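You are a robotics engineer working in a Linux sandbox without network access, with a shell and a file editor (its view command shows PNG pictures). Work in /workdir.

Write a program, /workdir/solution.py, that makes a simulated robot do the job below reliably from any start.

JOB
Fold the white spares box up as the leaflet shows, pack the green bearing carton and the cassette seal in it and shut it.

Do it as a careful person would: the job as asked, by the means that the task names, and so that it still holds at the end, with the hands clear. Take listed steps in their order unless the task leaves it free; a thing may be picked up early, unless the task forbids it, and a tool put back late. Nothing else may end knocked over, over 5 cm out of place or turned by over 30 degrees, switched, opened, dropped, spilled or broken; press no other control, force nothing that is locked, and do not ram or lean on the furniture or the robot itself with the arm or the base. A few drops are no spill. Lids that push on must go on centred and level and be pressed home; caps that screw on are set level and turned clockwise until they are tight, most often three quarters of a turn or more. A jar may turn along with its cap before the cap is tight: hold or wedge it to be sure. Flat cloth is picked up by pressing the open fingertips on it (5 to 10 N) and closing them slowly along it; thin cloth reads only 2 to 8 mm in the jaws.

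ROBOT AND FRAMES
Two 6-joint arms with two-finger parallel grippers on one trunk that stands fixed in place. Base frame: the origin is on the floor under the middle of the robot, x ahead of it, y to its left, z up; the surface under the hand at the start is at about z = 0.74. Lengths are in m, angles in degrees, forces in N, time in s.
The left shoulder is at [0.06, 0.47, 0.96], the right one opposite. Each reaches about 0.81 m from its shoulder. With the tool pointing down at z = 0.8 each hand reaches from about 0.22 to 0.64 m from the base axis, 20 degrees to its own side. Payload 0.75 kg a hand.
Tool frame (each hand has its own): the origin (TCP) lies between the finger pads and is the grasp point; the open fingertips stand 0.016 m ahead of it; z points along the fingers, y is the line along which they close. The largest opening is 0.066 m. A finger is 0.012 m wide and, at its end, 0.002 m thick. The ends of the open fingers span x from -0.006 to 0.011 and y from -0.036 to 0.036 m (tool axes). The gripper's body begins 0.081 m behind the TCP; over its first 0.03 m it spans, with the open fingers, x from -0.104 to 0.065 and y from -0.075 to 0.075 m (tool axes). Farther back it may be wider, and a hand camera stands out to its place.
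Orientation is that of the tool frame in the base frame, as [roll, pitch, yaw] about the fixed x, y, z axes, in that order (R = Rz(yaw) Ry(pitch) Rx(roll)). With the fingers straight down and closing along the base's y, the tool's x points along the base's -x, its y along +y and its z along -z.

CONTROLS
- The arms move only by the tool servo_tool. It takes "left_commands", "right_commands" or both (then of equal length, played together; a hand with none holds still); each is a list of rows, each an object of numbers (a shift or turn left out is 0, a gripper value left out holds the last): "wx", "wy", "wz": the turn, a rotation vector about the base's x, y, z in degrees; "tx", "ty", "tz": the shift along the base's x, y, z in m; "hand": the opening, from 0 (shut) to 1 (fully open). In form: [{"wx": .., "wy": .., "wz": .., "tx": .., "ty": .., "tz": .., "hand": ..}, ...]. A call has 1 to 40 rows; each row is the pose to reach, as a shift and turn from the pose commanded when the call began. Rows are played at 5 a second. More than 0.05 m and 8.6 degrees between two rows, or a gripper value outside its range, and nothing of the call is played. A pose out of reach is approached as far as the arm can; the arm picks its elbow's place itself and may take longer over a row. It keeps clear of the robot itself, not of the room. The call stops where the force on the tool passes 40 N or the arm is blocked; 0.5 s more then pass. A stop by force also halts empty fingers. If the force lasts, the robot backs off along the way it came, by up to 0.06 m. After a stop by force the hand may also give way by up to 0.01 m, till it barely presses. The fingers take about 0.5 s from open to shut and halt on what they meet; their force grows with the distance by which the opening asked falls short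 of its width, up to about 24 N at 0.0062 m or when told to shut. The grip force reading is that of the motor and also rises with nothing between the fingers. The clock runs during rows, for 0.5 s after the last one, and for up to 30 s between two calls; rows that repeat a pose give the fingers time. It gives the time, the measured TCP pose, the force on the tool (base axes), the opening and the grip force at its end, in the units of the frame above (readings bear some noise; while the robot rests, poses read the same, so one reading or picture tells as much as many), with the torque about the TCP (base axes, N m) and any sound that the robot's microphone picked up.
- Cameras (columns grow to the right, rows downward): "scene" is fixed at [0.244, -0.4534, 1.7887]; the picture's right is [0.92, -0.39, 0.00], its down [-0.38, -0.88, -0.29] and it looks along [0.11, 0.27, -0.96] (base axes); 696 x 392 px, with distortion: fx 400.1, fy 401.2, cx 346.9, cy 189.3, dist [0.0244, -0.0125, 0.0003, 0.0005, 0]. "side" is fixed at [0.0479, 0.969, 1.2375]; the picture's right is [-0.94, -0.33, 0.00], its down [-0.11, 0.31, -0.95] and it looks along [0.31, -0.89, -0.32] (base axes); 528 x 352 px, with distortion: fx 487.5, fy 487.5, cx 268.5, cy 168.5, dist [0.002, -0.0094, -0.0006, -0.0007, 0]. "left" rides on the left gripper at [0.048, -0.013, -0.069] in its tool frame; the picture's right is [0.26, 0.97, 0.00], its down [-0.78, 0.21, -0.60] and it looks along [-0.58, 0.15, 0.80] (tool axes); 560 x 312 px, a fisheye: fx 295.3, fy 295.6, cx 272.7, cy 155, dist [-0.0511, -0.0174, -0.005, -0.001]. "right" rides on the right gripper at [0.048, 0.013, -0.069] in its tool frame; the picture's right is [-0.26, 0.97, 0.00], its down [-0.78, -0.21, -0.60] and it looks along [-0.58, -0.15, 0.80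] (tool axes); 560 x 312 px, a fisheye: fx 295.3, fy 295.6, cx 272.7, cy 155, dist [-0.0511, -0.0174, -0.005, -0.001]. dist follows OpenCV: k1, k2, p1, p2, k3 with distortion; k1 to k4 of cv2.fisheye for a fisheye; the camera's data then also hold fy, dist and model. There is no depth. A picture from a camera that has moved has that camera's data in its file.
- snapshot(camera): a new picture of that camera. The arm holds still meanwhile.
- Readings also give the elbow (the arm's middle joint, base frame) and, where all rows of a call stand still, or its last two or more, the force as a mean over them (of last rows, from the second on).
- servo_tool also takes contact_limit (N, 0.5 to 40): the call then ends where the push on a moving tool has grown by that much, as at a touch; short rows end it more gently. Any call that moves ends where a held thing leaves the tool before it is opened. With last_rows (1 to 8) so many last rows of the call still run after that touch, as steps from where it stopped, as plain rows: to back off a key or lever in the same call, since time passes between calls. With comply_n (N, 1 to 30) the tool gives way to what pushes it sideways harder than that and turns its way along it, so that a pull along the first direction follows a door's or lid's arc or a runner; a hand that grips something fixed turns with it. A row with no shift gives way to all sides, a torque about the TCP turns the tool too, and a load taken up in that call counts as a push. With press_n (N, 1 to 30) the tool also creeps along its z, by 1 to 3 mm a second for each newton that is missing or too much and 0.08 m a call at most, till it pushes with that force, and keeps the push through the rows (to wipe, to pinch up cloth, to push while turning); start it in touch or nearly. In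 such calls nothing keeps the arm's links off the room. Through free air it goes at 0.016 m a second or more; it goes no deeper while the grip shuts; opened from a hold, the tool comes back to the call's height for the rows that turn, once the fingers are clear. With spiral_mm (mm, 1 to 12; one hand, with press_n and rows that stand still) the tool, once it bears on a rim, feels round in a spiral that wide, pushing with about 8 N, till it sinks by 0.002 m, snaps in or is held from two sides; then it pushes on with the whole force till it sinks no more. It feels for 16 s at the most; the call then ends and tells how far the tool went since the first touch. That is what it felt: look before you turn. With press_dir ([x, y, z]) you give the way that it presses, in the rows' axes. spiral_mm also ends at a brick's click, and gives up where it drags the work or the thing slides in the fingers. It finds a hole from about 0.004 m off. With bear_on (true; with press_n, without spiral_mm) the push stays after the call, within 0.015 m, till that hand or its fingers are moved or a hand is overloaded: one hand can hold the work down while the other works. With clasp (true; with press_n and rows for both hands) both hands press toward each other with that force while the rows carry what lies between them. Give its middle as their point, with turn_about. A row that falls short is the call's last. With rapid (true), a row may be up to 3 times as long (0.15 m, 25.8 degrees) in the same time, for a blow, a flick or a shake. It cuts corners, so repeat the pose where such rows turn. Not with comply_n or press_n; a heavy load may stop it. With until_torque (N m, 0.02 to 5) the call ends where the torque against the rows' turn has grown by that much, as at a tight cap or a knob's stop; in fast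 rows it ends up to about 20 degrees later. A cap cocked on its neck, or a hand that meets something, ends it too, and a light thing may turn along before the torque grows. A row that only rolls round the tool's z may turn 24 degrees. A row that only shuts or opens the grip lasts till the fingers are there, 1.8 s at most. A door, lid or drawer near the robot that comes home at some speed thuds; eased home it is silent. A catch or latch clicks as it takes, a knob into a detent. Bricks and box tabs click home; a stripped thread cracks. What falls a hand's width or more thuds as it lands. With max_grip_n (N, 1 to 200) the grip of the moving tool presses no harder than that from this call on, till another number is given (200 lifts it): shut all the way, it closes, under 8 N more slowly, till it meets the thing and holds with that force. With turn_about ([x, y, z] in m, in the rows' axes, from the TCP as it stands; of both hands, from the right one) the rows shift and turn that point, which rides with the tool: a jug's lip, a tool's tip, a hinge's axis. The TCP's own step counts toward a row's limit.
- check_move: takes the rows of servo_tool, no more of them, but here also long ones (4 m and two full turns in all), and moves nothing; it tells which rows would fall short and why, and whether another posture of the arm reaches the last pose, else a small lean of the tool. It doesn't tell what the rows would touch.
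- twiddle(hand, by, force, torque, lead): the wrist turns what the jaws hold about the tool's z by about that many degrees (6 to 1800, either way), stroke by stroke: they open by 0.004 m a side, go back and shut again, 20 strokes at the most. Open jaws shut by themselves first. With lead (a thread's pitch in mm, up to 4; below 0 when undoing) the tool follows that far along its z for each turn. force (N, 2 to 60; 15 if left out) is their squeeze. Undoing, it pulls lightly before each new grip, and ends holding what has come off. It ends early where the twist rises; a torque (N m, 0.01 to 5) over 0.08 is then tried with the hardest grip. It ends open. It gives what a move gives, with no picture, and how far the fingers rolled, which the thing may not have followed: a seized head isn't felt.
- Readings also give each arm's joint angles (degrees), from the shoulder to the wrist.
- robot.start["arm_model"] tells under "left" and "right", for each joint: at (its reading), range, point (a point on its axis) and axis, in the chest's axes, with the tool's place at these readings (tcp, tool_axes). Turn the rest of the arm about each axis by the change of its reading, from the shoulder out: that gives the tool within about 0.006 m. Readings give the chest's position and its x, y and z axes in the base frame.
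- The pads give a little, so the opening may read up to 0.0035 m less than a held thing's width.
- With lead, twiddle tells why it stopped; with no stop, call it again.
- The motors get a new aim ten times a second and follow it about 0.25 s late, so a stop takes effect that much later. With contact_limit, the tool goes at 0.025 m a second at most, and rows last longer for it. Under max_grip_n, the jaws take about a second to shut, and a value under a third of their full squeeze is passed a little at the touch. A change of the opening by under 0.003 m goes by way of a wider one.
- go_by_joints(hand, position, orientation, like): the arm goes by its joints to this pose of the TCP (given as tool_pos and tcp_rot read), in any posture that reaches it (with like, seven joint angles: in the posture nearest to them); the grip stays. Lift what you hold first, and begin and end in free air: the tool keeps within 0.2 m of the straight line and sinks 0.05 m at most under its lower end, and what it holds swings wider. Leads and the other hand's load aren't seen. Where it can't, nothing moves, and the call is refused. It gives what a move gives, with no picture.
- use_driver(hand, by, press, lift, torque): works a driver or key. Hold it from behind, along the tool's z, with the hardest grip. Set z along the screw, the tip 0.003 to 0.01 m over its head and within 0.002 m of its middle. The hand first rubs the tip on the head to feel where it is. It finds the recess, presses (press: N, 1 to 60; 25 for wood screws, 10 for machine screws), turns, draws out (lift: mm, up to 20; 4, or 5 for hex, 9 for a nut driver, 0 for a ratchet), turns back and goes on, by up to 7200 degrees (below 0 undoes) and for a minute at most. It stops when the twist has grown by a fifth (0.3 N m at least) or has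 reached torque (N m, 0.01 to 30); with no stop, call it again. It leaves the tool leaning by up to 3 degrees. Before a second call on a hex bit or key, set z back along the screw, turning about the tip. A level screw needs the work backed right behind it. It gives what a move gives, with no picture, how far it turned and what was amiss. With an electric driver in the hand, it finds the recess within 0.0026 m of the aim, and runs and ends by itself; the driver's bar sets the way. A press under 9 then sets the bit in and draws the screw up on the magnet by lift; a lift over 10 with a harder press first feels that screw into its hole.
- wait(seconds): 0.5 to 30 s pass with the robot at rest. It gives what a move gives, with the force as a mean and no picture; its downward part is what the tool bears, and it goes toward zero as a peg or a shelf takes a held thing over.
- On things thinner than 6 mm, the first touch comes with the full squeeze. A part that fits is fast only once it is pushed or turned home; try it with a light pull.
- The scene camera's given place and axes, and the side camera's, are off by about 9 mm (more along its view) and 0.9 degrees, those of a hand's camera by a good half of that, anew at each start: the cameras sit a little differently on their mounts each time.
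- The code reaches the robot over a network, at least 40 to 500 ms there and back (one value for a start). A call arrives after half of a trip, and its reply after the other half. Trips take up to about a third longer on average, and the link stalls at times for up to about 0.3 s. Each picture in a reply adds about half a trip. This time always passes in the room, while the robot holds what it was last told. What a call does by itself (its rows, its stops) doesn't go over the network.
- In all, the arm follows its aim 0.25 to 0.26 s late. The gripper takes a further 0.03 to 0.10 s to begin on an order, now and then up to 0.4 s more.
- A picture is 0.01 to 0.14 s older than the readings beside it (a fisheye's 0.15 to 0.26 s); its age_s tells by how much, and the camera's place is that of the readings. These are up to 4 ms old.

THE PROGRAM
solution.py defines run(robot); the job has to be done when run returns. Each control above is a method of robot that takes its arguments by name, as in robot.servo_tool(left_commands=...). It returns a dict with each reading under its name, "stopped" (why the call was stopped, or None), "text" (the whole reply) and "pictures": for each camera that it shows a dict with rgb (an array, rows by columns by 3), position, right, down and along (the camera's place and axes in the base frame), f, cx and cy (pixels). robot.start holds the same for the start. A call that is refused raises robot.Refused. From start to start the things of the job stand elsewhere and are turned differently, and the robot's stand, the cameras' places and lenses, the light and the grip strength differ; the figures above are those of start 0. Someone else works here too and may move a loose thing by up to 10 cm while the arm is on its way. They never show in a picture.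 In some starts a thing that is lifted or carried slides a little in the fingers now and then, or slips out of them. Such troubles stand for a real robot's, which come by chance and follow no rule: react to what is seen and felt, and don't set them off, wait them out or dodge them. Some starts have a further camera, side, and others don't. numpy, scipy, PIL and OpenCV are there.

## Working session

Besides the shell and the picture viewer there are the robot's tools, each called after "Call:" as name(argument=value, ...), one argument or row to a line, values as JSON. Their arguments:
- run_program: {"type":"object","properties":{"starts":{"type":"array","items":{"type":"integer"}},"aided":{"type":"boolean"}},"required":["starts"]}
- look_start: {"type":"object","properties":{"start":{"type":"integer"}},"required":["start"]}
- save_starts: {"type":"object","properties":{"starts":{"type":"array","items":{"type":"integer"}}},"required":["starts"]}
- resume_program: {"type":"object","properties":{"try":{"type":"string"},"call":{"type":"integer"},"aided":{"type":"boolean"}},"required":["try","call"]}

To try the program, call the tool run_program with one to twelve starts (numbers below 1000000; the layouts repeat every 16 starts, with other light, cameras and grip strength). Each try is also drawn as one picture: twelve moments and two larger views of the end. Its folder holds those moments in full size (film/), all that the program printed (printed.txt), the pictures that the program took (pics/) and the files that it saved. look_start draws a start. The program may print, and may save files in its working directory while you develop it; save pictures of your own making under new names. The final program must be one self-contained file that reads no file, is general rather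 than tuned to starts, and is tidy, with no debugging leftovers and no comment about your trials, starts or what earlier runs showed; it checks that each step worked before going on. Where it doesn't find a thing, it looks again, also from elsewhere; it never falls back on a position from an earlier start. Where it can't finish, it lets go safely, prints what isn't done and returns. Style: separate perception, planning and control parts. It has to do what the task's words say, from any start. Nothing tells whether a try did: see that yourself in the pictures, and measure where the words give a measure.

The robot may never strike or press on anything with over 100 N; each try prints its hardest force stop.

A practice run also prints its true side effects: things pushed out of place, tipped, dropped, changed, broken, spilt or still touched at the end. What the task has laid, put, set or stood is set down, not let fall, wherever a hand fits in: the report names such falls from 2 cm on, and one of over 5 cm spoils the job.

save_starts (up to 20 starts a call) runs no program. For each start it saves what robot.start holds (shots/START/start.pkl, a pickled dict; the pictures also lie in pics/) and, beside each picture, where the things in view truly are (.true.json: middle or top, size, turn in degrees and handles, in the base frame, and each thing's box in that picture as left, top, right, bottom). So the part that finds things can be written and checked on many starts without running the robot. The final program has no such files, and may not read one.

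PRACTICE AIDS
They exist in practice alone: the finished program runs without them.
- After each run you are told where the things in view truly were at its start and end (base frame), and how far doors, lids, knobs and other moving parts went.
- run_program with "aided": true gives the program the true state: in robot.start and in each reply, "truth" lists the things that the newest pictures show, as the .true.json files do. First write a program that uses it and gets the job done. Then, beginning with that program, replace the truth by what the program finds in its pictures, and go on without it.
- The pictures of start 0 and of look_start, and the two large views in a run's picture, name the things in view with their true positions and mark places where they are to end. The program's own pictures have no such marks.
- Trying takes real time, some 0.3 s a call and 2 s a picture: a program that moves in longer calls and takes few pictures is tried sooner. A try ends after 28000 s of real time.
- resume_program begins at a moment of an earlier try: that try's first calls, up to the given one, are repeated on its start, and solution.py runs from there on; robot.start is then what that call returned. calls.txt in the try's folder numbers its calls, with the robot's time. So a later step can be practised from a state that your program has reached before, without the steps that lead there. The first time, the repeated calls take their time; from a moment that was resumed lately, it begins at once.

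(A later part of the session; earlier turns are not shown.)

```bash
cd /workdir; wc -l dev/*.py; cat tmp/x.py | head -50; cat tmp/lg.sh; cat tmp/sub.py
```

```text
   190 dev/a_geom.py
   114 dev/b_box.py
   119 dev/base.py
    48 dev/boxm.py
     6 dev/build.py
   525 dev/c_percept.py
  1935 dev/core.py
   171 dev/d_control.py
   166 dev/dbg.py
   497 dev/e_plan.py
   438 dev/f_task.py
    46 dev/fake.py
    21 dev/tools.py
  4276 total
_ss=Job.start_side; DONE=[]
SETS=[('A',3.5,7,0,.05),('B',7,7,4,.05),('C',7,7,0,.05),('D',7,4,4,.05),('E',7,7,8,.05),('F',7,7,4,.12),('G',7,10,0,.05),('H',7,4,0,.05)]
def _ss2(s,side,again):
    plan,motion=s.plan,s.motion
    if not DONE:
        DONE.append(1); pin=lambda: s.hold('left',[(-111,85,TOP),(-111,65,TOP)],19,states=[plan.tipped(side,0),plan.tipped(side,42)])
        pin(); where(s,'eased',['left'])
        for name,down,f,bias,speed in SETS:
            try:
                outside,*ways=s.approach('right',lambda:plan.tip_up(side,'right',65,42))
                rad=unit((s.arms['right'].kin.shoulder-ways[0].tip)*[1,1,0])
                ways=[w.by(push=(w.push-1.5*EZ)*f/7+1.5*EZ+bias*rad) for w in ways]
                r=s.catch_edge('right',outside,ways,down,speed); b=true_box(motion.reply)
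                print('TRIAL',name,'held' if r else 'slipped','tilt',b[4])
                if r:
                    motion.move(speed=.05,right=[r[1],r[0].by(push=np.zeros(3)),outside]); s.let_go('right')
            except Setback as e:
                print('TRIAL',name,'setback',str(e)[:50]); s.draw_back(); s.survey({}); pin()
        s.let_go('left'); s.survey({})
        goal=plan.station('sides')
        if (np.abs(s.tracker.x[PLACE]-goal)>(.014,.014,5)).any(): s.attempt(lambda:s.move_box(goal),{})
    _ss(s,side,again)
Job.start_side=_ss2
run=auto(verb=1,tries=3)
#!/bin/bash
# lg.sh run from to [width]
sed -e 's/  */ /g' -e 's/ mv |//' -e 's/the force on the tool.*//' -e 's/\[ /[/g' -e 's/ [0-9.]*s$//' /workdir/runs/$1/log.txt | awk "/^== $2 /{f=1} /^== $3 /{f=0} f" | cut -c1-${4:-170}
def sub(path,*pairs):
    s=open(path).read()
    for a,b in pairs:
        assert a in s,(path,a)
        s=s.replace(a,b)
    open(path,'w').write(s)
```

```bash
cd /workdir; cat dev/f_task.py
```

```text
# ======================================================================================
# Looking and reaching, as all steps share them
# ======================================================================================

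class Cell:
    """The robot at its table."""

    def __init__(self, robot):
        self.arms = {hand: Arm(hand, robot.start) for hand in HANDS}
        self.tracker = Tracker(self.arms)
        self.motion = Motion(robot, self.arms, self.tracker)
        self.plan = Handgrips(self.arms, self.tracker)
        self.carton = Item("bearing carton", 0.056, 0.020, square=True)
        self.seal = Item("cassette seal", 0.053, 0.016, square=False)
        self.tray = None

    def picture(self, name):
        return self.tracker.take_in(name, self.motion.call("snapshot", camera=name)["pictures"][name])

    def travel(self, hand, way, tolerance=None):
        self.motion.go(tolerance=tolerance, **{hand: self.plan.route(hand, way)})

    def let_go(self, *hands, by=0.03 * EZ):
        """Take the load off where the fingertips now are, and draw them away."""
        tips = {hand: self.motion.pose(hand)[0] for hand in hands}
        self.motion.move(speed=0.06, free=hands, **{hand: [Way(tip + 0.1 * by, push=np.zeros(3)), Way(tip + by)]
                                                    for hand, tip in tips.items()})

    def draw_back(self):
        """After a setback: open the jaws, and draw the fingers out of whatever they are in."""
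        for hand, arm in self.arms.items():
            tip, R = self.motion.pose(hand)
            if self.plan.room_at(hand, Way(tip, R, arm.width)) < 8:
                with suppress(Setback):
                    self.motion.move(**{hand: [Way(tip, R, min(arm.width + 0.016, FULL_OPEN), np.zeros(3), pause=0.6)]})
                    self.let_go(hand, by=0.01 * EZ - 0.05 * R[:, 2])

    def park(self):
        """Take both hands out of the scene camera's way, the one with more room first."""
        def room(hand):
            return self.plan.room_at(hand, Way(*self.motion.pose(hand), self.arms[hand].width))

        for _ in range(3):
            try:
                for hand in sorted(HANDS, key=room, reverse=True):
                    if np.linalg.norm(self.motion.pose(hand)[0] - self.plan.park(hand).tip) > 0.03:
                        self.travel(hand, self.plan.park(hand))
                return
            except Setback:
                self.draw_back()
        raise GiveUp("the hands cannot get clear")

    def furnish(self, but=None):
        """Tell the planner where the tray and the items are, but for the item to be taken."""
        things = [item.block() for item in (self.carton, self.seal) if item.place is not None and item is not but]
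        self.plan.furnish(self.tray, things + [self.tray] * (self.tray is not None and but is None))

    def calibrate(self):
        """Find the blank, and by it the errors of the arms and cameras; say whether all views agree."""
        tracker, plan, shares = self.tracker, self.plan, []
        self.motion.go(**{hand: [plan.park(hand)] for hand in HANDS})
        tracker.reset()
        camera = self.picture("scene")
        if tracker.find_blank(camera) < 0.6:
            return False
        self.tray = find_tray(camera)
        self.furnish()
        for hand, views in (("right", [((0, -120), 20, 0.30), ((0, 0), 85, 0.24), ((60, -140), -25, 0.20)]),
                            ("left", [((0, 60), -55, 0.30), ((-30, 80), -110, 0.22), ((50, 120), -10, 0.20)])):
            for number, (spot, yaw, distance) in enumerate(views):
                self.travel(hand, plan.view(hand, plan.at(*spot, 0), distance, range(yaw - 40, yaw + 41, 20),
                                            lambda sight: 8 * sight[2] + abs(wrap(bearing_of(sight) - yaw)) / 60))
                camera = self.picture(hand)
                tracker.fit_fingers(camera)
                shares.append(share(tracker.fit_box([camera], 0.04 if number == 0 else 0.023)))
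            self.park()
        place, camera = tracker.x[PLACE], self.picture("scene")
        tracker.estimate([camera], {})
        self.tray = find_tray(camera)
        self.note_items(camera)
        return min(shares) > 0.45 and np.linalg.norm((tracker.x[PLACE] - place)[:2]) < 0.004

    def note_items(self, camera):
        for item in (self.carton, self.seal):
            item.find(camera, self.plan.work_limits)
        self.furnish()

    def survey(self, doubts):
        """With the hands clear, find the box and the creases in `doubts` {crease: (least, intended, most)}."""
        tracker, sights = self.tracker, []
        self.park()
        tracker.loosen(0.008, 3, 2)
        scene, crease = self.picture("scene"), next(iter(doubts), None)
        edges = tracker.estimate([scene], doubts)
        self.note_items(scene)
        while len(sights) < 2 and (share(edges, crease) < 0.55 or crease and tracker.spread(crease)[0] > 1.2):
            with suppress(Setback):
                self.travel("right", self.plan.view_of(crease or "floor", sights))
            camera = self.picture("right")
            sights.append(camera.axes[:, 2])
            edges = tracker.estimate([scene, camera], doubts)
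        self.park()
        if share(edges) < 0.35:
            raise GiveUp("the box is not to be seen")

    def peek(self, hand, doubts=None, item=None):
        """Check through the scene's and a hand's camera that nothing has moved, and find where that hand is."""
        tracker, place = self.tracker, self.tracker.x[PLACE]
        tracker.loosen(0.002, 0.6, 0.5)
        cameras = [self.picture("scene"), self.picture(hand)]
        edges = tracker.estimate(cameras, doubts or {})
        if share(edges) < 0.35 or (np.abs(tracker.x[PLACE] - place) > (0.016, 0.016, 5)).any():
            raise Setback("the box is not where it was")
        if item and not item.find(cameras[1], self.plan.work_limits, 0.025):
            raise Setback(f"the {item.name} is not where it was")

    def approach(self, hand, planner, **checks):
        """Go to where a plan begins, looking again on the way; return the rest of the plan as it is then."""
        first = planner()[0]
        higher = first.by(max(TABLE_Z + 0.075 - first.tip[2], 0) * EZ * ("item" not in checks))
        self.travel(hand, max(higher, first, key=lambda way: min(self.plan.room_at(hand, way), 8)))
        self.peek(hand, **checks)
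        first, *ways = planner()
        self.travel(hand, first, 0.002)
        return ways

    def hold(self, hand, spots, force, others=(), states=()):
        """Press the box down on one of the spots."""
        self.motion.move(speed=0.05, **{hand: self.approach(hand, lambda: self.plan.pin(hand, spots, force, others, states))})
        self.motion.ease(hand)

    def catch_edge(self, hand, outside, ways, down=7, speed=0.05):
        """Slide a fingertip along the table against a flat edge and lift that a little by friction. Return the
        waypoints, shifted to where the edge is felt, or None if the finger has slid over it."""
        motion, inward = self.motion, unit(ways[0].tip - outside.tip)
        motion.move(speed=0.04, **{hand: [Way(outside.tip - 0.001 * EZ, push=-down * EZ)]})
        drop = min(motion.pose(hand)[0][2] - outside.tip[2], 0.004) * EZ
        motion.move(speed=0.02, **{hand: [Way(ways[0].tip + drop, push=down * (0.6 * inward - EZ)),
                                          Way(push=ways[0].push * [1, 1, 0] + inward - down * EZ)]})
        shift = motion.pose(hand)[0] - ways[0].tip
        if shift @ inward < 0.01:
            ways = [way.by(shift + max(-0.002 - shift @ inward, 0) * inward) for way in ways]
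            motion.move(speed=speed, **{hand: ways[:3]})
            if (motion.pose(hand)[0] - ways[2].tip) @ inward < 0.012:
                return ways
        self.let_go(hand, by=0.015 * EZ)
        return None

    def lift_edge(self, hand, planner):
        """Get a finger under or against an edge, and lift it the first stretch; return all waypoints."""
        for _ in range(7):
            outside, *ways = self.approach(hand, planner)
            if ways[0].push is None:
                self.motion.go(speed=0.05, tolerance=0.0015, **{hand: [outside]})
                self.motion.move(speed=0.05, **{hand: ways[:3]})
            else:
                ways = self.catch_edge(hand, outside, ways)
            if ways:
                return [outside, *ways]
        raise Setback("the fingertip slides over the edge")

    def take_side(self, planner):
        """Grip a side wall with the right hand; return the waypoints that carry it."""
        astride, *ways = self.approach("right", planner)
        self.motion.move(speed=0.08, right=[astride, ways[0].by(width=0.012, push=-2 * EZ), Way(width=0.0, pause=0.5)])
        return ways

    def leave_side(self):
        self.motion.move(right=[Way(width=0.03, push=np.zeros(3), pause=0.3)])
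        self.let_go("right", by=0.055 * EZ)

    def find_item(self, item):
        """Look for an item with the left hand's camera: where it was last seen, then from place to place."""
        plan = self.plan
        spots = [] if item.place is None else [item.place[:2]]
        spots += [] if self.tray is None else [self.tray[0][:2]]
        for spot in spots + [plan.at(0, 30, 0)[:2], (0.38, 0.12), (0.55, 0.12), (0.45, 0.28)]:
            with suppress(Setback):
                self.travel("left", plan.view("left", np.array([*spot, TABLE_Z]), 0.3, range(-90, 31, 20)))
                if item.find(self.picture("left"), plan.work_limits):
                    return
        raise GiveUp(f"the {item.name} is not to be found")


# ======================================================================================
# The job
# ======================================================================================

Step = namedtuple("Step", "name station action doubts measure wanted least")


class Job(Cell):
    """The leaflet's steps. Each is checked in pictures, and done again where it falls short."""

    def steps(self):
        angle, sprung = self.tracker.angle, {"back": (15, 38, 60), "lid": (10, 29, 50)}

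        def fold(name, station, action, crease, span, wanted, least, others={}):
            return Step(name, station, lambda again: action(crease, again), {crease: span, **others}, lambda: angle(crease), wanted, least)

        def pack(item, spots):
            return Step(f"pack the {item.name}", "packing", lambda again: self.pack(item, spots), {}, lambda: self.inside(item), 0, -4)

        sides, ears = ("far", "near"), ("far back ear", "near back ear", "far front ear", "near front ear")
        return [
            fold("crease the near side", "sides", self.start_side, "near", (0, 19, 40), 12, 10),
            fold("crease the far side", "sides", self.start_side, "far", (0, 20, 40), 12, 10, {"near": (5, 19, 40)}),
            *[fold(f"raise the {side} side", "sides", self.fold_side, side, (5, 87, 100), 83, 76,
                   {ear: (-20, -1, 5) for ear in ears if side in ear}) for side in sides],
            *[fold(f"fold in the {ear}", "ears", self.fold_ear, ear, (-10, 85, 110), 80, 68) for ear in ears[:2]],
            *[fold(f"fold in the {ear}", "ears", self.fold_ear, ear, (-10, 77, 110), 71, 62) for ear in ears[2:]],
            fold("raise the front wall", "ears", self.raise_front, "front", (0, 50, 70), 40, 30, {"rim": (0, 2, 20), "inner": (0, 2, 25)}),
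            Step("roll the inner wall over until its tabs click", "walls", self.roll_over,
                 {"front": (35, 89.5, 95), "rim": (0, 80, 92), "inner": (0, 99, 125)},
                 lambda: min(angle("front"), angle("rim") + angle("inner") - 80) * (self.motion.clicks > 0), 84, 80),
            fold("crease the lid", "walls", self.start_lid, "lid", (0, 14, 35), 9, 7, {"back": (0, 0, 12), "flap": (0, 1, 12)}),
            fold("raise the back wall", "walls", self.raise_back, "back", (0, 38, 60), 30, 20, {"lid": (0, 29, 50), "flap": (0, 2, 20)}),
            *[fold(f"fold in the {side} wing", "wings", self.fold_wing, side + " wing", (0, 89, 110), 85, 80, sprung) for side in sides],
            fold("fold in the flap", "packing", self.fold_flap, "flap", (0, 52, 80), 42, 30, sprung),
            pack(self.carton, [(15, -15), (20, -8), (25, 0), (30, 15), (36, 35)]),
            pack(self.seal, [(-18, 48), (-30, 45), (-36, 35), (-36, 10), (36, 45)]),
            Step("shut the lid", "packing", self.shut, {"lid": (25, 92, 98), "back": (35, 88, 95), "flap": (0, 86, 100)},
                 lambda: angle("back") + angle("lid"), 175, 170)]

    def attempt(self, action, doubts):
        try:
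            action()
        except Setback as setback:
            print(f"setback: {setback}")
            self.draw_back()
        self.survey(doubts)

    def carry_out(self, step):
        for again in range(5):
            if step.measure() >= (step.wanted if again < 2 else step.least):
                return
            goal = self.plan.station(step.station)
            for _ in range(3):
                if (np.abs(self.tracker.x[PLACE] - goal) > (0.014, 0.014, 5)).any():
                    self.attempt(lambda: self.move_box(goal), {})
            self.attempt(lambda: step.action(again), step.doubts)
        if step.measure() < step.least:
            raise GiveUp(f"five tries were not enough to {step.name}")

    def run(self):
        to_do = self.steps()
        try:
            for _ in range(3):
                with suppress(Setback):
                    if self.calibrate():
                        break
            else:
                raise GiveUp("the flat blank is not to be seen clearly")
            while to_do:
                self.carry_out(to_do[0])
                to_do.pop(0)
            print("The box is folded, packed and shut.")
        except (GiveUp, Setback, self.motion.robot.Refused) as reason:
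            print(f"Stopped: {reason}. Not done: {'; '.join(step.name for step in to_do)}.")
            with suppress(GiveUp, self.motion.robot.Refused):
                self.draw_back()
                self.park()

    def move_box(self, goal):
        """Slide the box to `goal`: by a side wall once one stands, before that under a fingertip of each hand."""
        plan, motion, tracker = self.plan, self.motion, self.tracker
        spots = [(s, y) for y in (-20, 20) for s, side in ((-1, "near"), (1, "far")) if tracker.angle(side) > 60]
        if spots:
            ways = self.take_side(lambda: plan.side_grip(spots, np.linspace([*tracker.x[PLACE], 0], [*goal, 0], 6)))
            motion.move(speed=0.06, spin=15, right=ways)
            tracker.forget(PLACE, goal, [0.006, 0.006, 3])
            self.leave_side()
        else:
            paths = {hand: self.approach(hand, lambda: plan.drag(hand, goal)) for hand in HANDS}
            motion.move(speed=0.05, **{hand: [ways[0], Way(push=-8 * EZ)] for hand, ways in paths.items()})
            longest = max(np.linalg.norm(ways[-1].tip - ways[0].tip) for ways in paths.values())
            motion.together(1 + longest / 0.05, **{hand: ways[1:] for hand, ways in paths.items()})
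            tracker.forget(PLACE, goal, [0.006, 0.006, 3])
            self.let_go(*HANDS)

    def start_side(self, side, again):
        """Give a side's crease its first set: pin the side and tip the rest of the blank up about it."""
        plan, motion = self.plan, self.motion
        holder, lifter, x, along, angle = ("left", "right", -111, 65, 42) if side == "near" else ("right", "left", 111, 70, 50)
        angle += 3 * min(again, 2)
        self.hold(holder, [(x, along + 20, TOP), (x, along, TOP)], 19, states=[plan.tipped(side, 0), plan.tipped(side, angle)])
        ways = self.lift_edge(lifter, lambda: plan.tip_up(side, lifter, along, angle))
        with suppress(Setback):
            motion.move(speed=0.05, **{lifter: [*ways[4:], Way(pause=6), *ways[7:2:-1]]})
        self.let_go(holder)
        below = [way.by(push=np.zeros(3)) for way in ways if way.tip[2] < motion.pose(lifter)[0][2] + 0.005]
        motion.move(speed=0.05, **{lifter: [*below[:0:-1], ways[0].by(push=np.zeros(3))]})
        self.let_go(lifter)

    def fold_side(self, side, again):
        ways = self.approach("right", lambda: self.plan.side_fold(side, 144 + min(2 * again, 3)))
        self.motion.move(speed=0.04, spin=20, right=[*ways, Way(pause=12 + 6 * again), *ways[-2:-9:-1]])
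        self.tracker.expect(side, 87, 5)
        self.leave_side()

    def fold_ear(self, ear, again):
        plan, most = self.plan, (151 if "back" in ear else 136) + 4 * min(again, 2)
        spots = [(*spot, TOP) for spot in {"far front ear": [(-70, 190), (-60, 135), (-30, 190)],
                                           "near front ear": [(70, 192), (40, 192)]}.get(ear, [(0, 185), (-40, 185), (0, 135)])]
        self.hold("left", spots, 10, plan.ear_fold(ear, most)[1:16:3])
        ways = self.approach("right", lambda: plan.ear_fold(ear, most))
        self.motion.move(speed=0.07, right=[*ways, Way(width=0.024, pause=0.3)])
        self.tracker.expect(ear, most - 60, 8)
        self.let_go(*HANDS, by=0.05 * EZ)

    def raise_front(self, crease, again):
        """Lift the box a little by its near side, get a finger under the front's edge, and raise the front wall."""
        plan, motion, place = self.plan, self.motion, self.tracker.x[PLACE]
        spots, others = [(-1, y) for y in (30, 10, -10, -30)], plan.front_raise()[1::2]
        down, up = self.take_side(lambda: plan.side_grip(spots, [(*place, 0), (*place, 0.03 + 0.005 * again)], others))
        outside, *ways = self.approach("left", plan.front_raise)
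        motion.move(speed=0.05, right=[up.by(push=EZ)], left=[outside])
        motion.move(speed=0.05, left=ways[:1])
        motion.move(speed=0.04, left=ways[1:2], right=[down.by(push=-8 * EZ)])
        motion.move(speed=0.06, left=[*ways[2:], Way(pause=6), *ways[:2:-1]])
        self.tracker.expect(crease, 50, 8)
        self.let_go("left", by=plan.axes() @ [0, 0.02, 0.04])
        self.leave_side()

    def roll_over(self, again):
        """Roll the inner wall over and clamp the double wall; then press on its top and ease the jaws, so that the
        tabs slide along the floor into their slots."""
        plan, motion = self.plan, self.motion
        self.hold("right", [(-20, y, TOP) for y in (-20, -40, -60)], 18, plan.roll()[:2:-2])
        ways = self.approach("left", plan.roll)
        motion.clicks = 0
        motion.move(speed=0.04, left=[*ways, Way(width=0.0, pause=0.8)])
        if self.arms["left"].width < 0.014 and not motion.clicks:
            for crease, angle in (("front", 90), ("rim", 58), ("inner", 121)):
                self.tracker.expect(crease, angle, 2)
            self.let_go("right", by=0.06 * EZ)
            self.tracker.loosen(0.004, 1)
            self.hold("right", [(x, 96.5, 56.5) for x in (55, 70, 83)], 8)
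            for force in (14, 18, 21, 23):
                if np.linalg.norm(self.arms["right"].force) < 31:
                    motion.move(right=[Way(push=-force * EZ)])
            for width in (4, 6, 8, 9, 10, 11, 12, 0, 9, 11, 13):
                if not motion.clicks:
                    motion.move(left=[Way(width=width / 1000, pause=0.5)])
        motion.move(left=[Way(push=np.zeros(3)), Way(width=0.05, pause=0.3)])
        self.let_go(*HANDS, by=0.05 * EZ)

    def hold_floor(self, planner):
        """Pin the floor with the left hand, out of the way of the right hand's plan."""
        spots, states = [(-10, 30, TOP), (-30, 40, TOP), (-40, 55, TOP)], [self.tracker.frames(), self.tracker.frames(back=91, lid=30)]
        self.hold("left", spots, 16, planner()[::-3], states)

    def start_lid(self, crease, again):
        self.hold_floor(self.plan.lid_start)
        ways = self.lift_edge("right", self.plan.lid_start)
        self.motion.move(speed=0.06, right=[*ways[4:], Way(pause=2), *ways[:2:-1]])
        self.tracker.expect(crease, 14, 5)
        self.let_go("right", by=-0.03 * self.plan.axes()[:, 1])
        self.let_go("left", by=0.06 * EZ)

    def lead_lid(self, planner, **rests):
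        """Take hold of the lid, lead it, and let it go where it comes to rest."""
        self.hold_floor(planner)
        self.motion.move(speed=0.08, right=[*self.approach("right", planner), Way(width=0.036, push=np.zeros(3), pause=0.3)])
        for crease, angle in {"back": 38, "lid": 29, **rests}.items():
            self.tracker.expect(crease, angle, 5)
        self.let_go("right", by=-0.055 * self.motion.pose("right")[1][:, 2])
        self.let_go("left", by=0.06 * EZ)

    def raise_back(self, crease, again):
        self.lead_lid(self.plan.back_raise)

    def fold_wing(self, wing, again):
        self.lead_lid(lambda: self.plan.wing_fold(wing, 158 + 2 * min(again, 2)), **{wing: 89})

    def fold_flap(self, flap, again):
        self.lead_lid(self.plan.flap_fold, flap=52)

    def inside(self, item):
        """How far (mm) an item lies inside the part of the floor that wings and flap leave free."""
        if item.place is None or not item.handled:
            return -np.inf
        corners = self.plan.local(item.outline @ rot_z(item.place[2]).T + [*item.place[:2], 0])
        return (np.array([87, 81]) - np.abs(corners[:, :2])).min()

    def pack(self, item, spots):
        plan, motion, arm = self.plan, self.motion, self.arms["left"]

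        def held():
            return -0.009 < arm.width - item.size < 0.005

        self.find_item(item)
        self.furnish(but=item)
        take, *carry, put = self.approach("left", lambda: plan.packing(item, spots), item=item)
        item.handled = True
        motion.move(speed=0.06, left=[take, Way(width=0.0, pause=0.6)])
        try:
            for part in (carry[:1], carry[1:]):
                if not held():
                    raise Setback(f"the {item.name} is not in the jaws")
                motion.move(speed=0.08, left=part)
            self.peek("left")
        except Setback:
            if held():
                motion.move(speed=0.08, left=[Way(motion.pose("left")[0] + 0.01 * EZ), carry[0].by(0.04 * EZ)])
                self.set_down(take)
            raise
        self.set_down(put)
        item.place = put.tip * [1, 1, 0] + bearing_of(put.R[:, 1]) * EZ
        if not item.find(self.picture("left"), plan.work_limits, 0.03):
            item.place = None

    def set_down(self, way):
        self.motion.move(speed=0.05, left=[way.by(width=0.0), Way(push=-3 * EZ), Way(width=FULL_OPEN, pause=0.5)])
        self.let_go("left", by=0.07 * EZ)

    def shut(self, again):
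        """The right hand swings the lid over and holds the back wall up; the left tucks the flap in and presses home."""
        plan, motion, tracker = self.plan, self.motion, self.tracker
        motion.move(speed=0.04, left=self.approach("left", lambda: plan.front_stop(plan.lid_swing([plan.park("left")])[-3:])))
        ways = self.approach("right", plan.lid_swing)
        motion.move(speed=0.05, right=ways)
        motion.settle(0.002, 2, right=ways[-1].tip)
        self.let_go("left", by=plan.axes() @ [0, 0.04, 0.01])
        tracker.expect("back", 89, 1)
        tracker.expect("lid", max(60, tracker.angle("lid")), 4)
        for way in self.approach("left", plan.tuck, doubts={"lid": (48, 60, 72)}):
            motion.move(speed=0.04, left=[way], right=[Way(push=-way.push * [1, 1, 0])])
        motion.move(left=[Way(push=-(5 + 4 * again) * EZ, pause=8)])
        for crease, angle in (("lid", 91), ("flap", 86)):
            tracker.expect(crease, angle, 3)
        self.let_go("right", by=plan.axes() @ [0, -0.03, 0.04])
        motion.call("wait", seconds=5)
        self.let_go("left", by=0.05 * EZ)


def run(robot):
    Job(robot).run()
```

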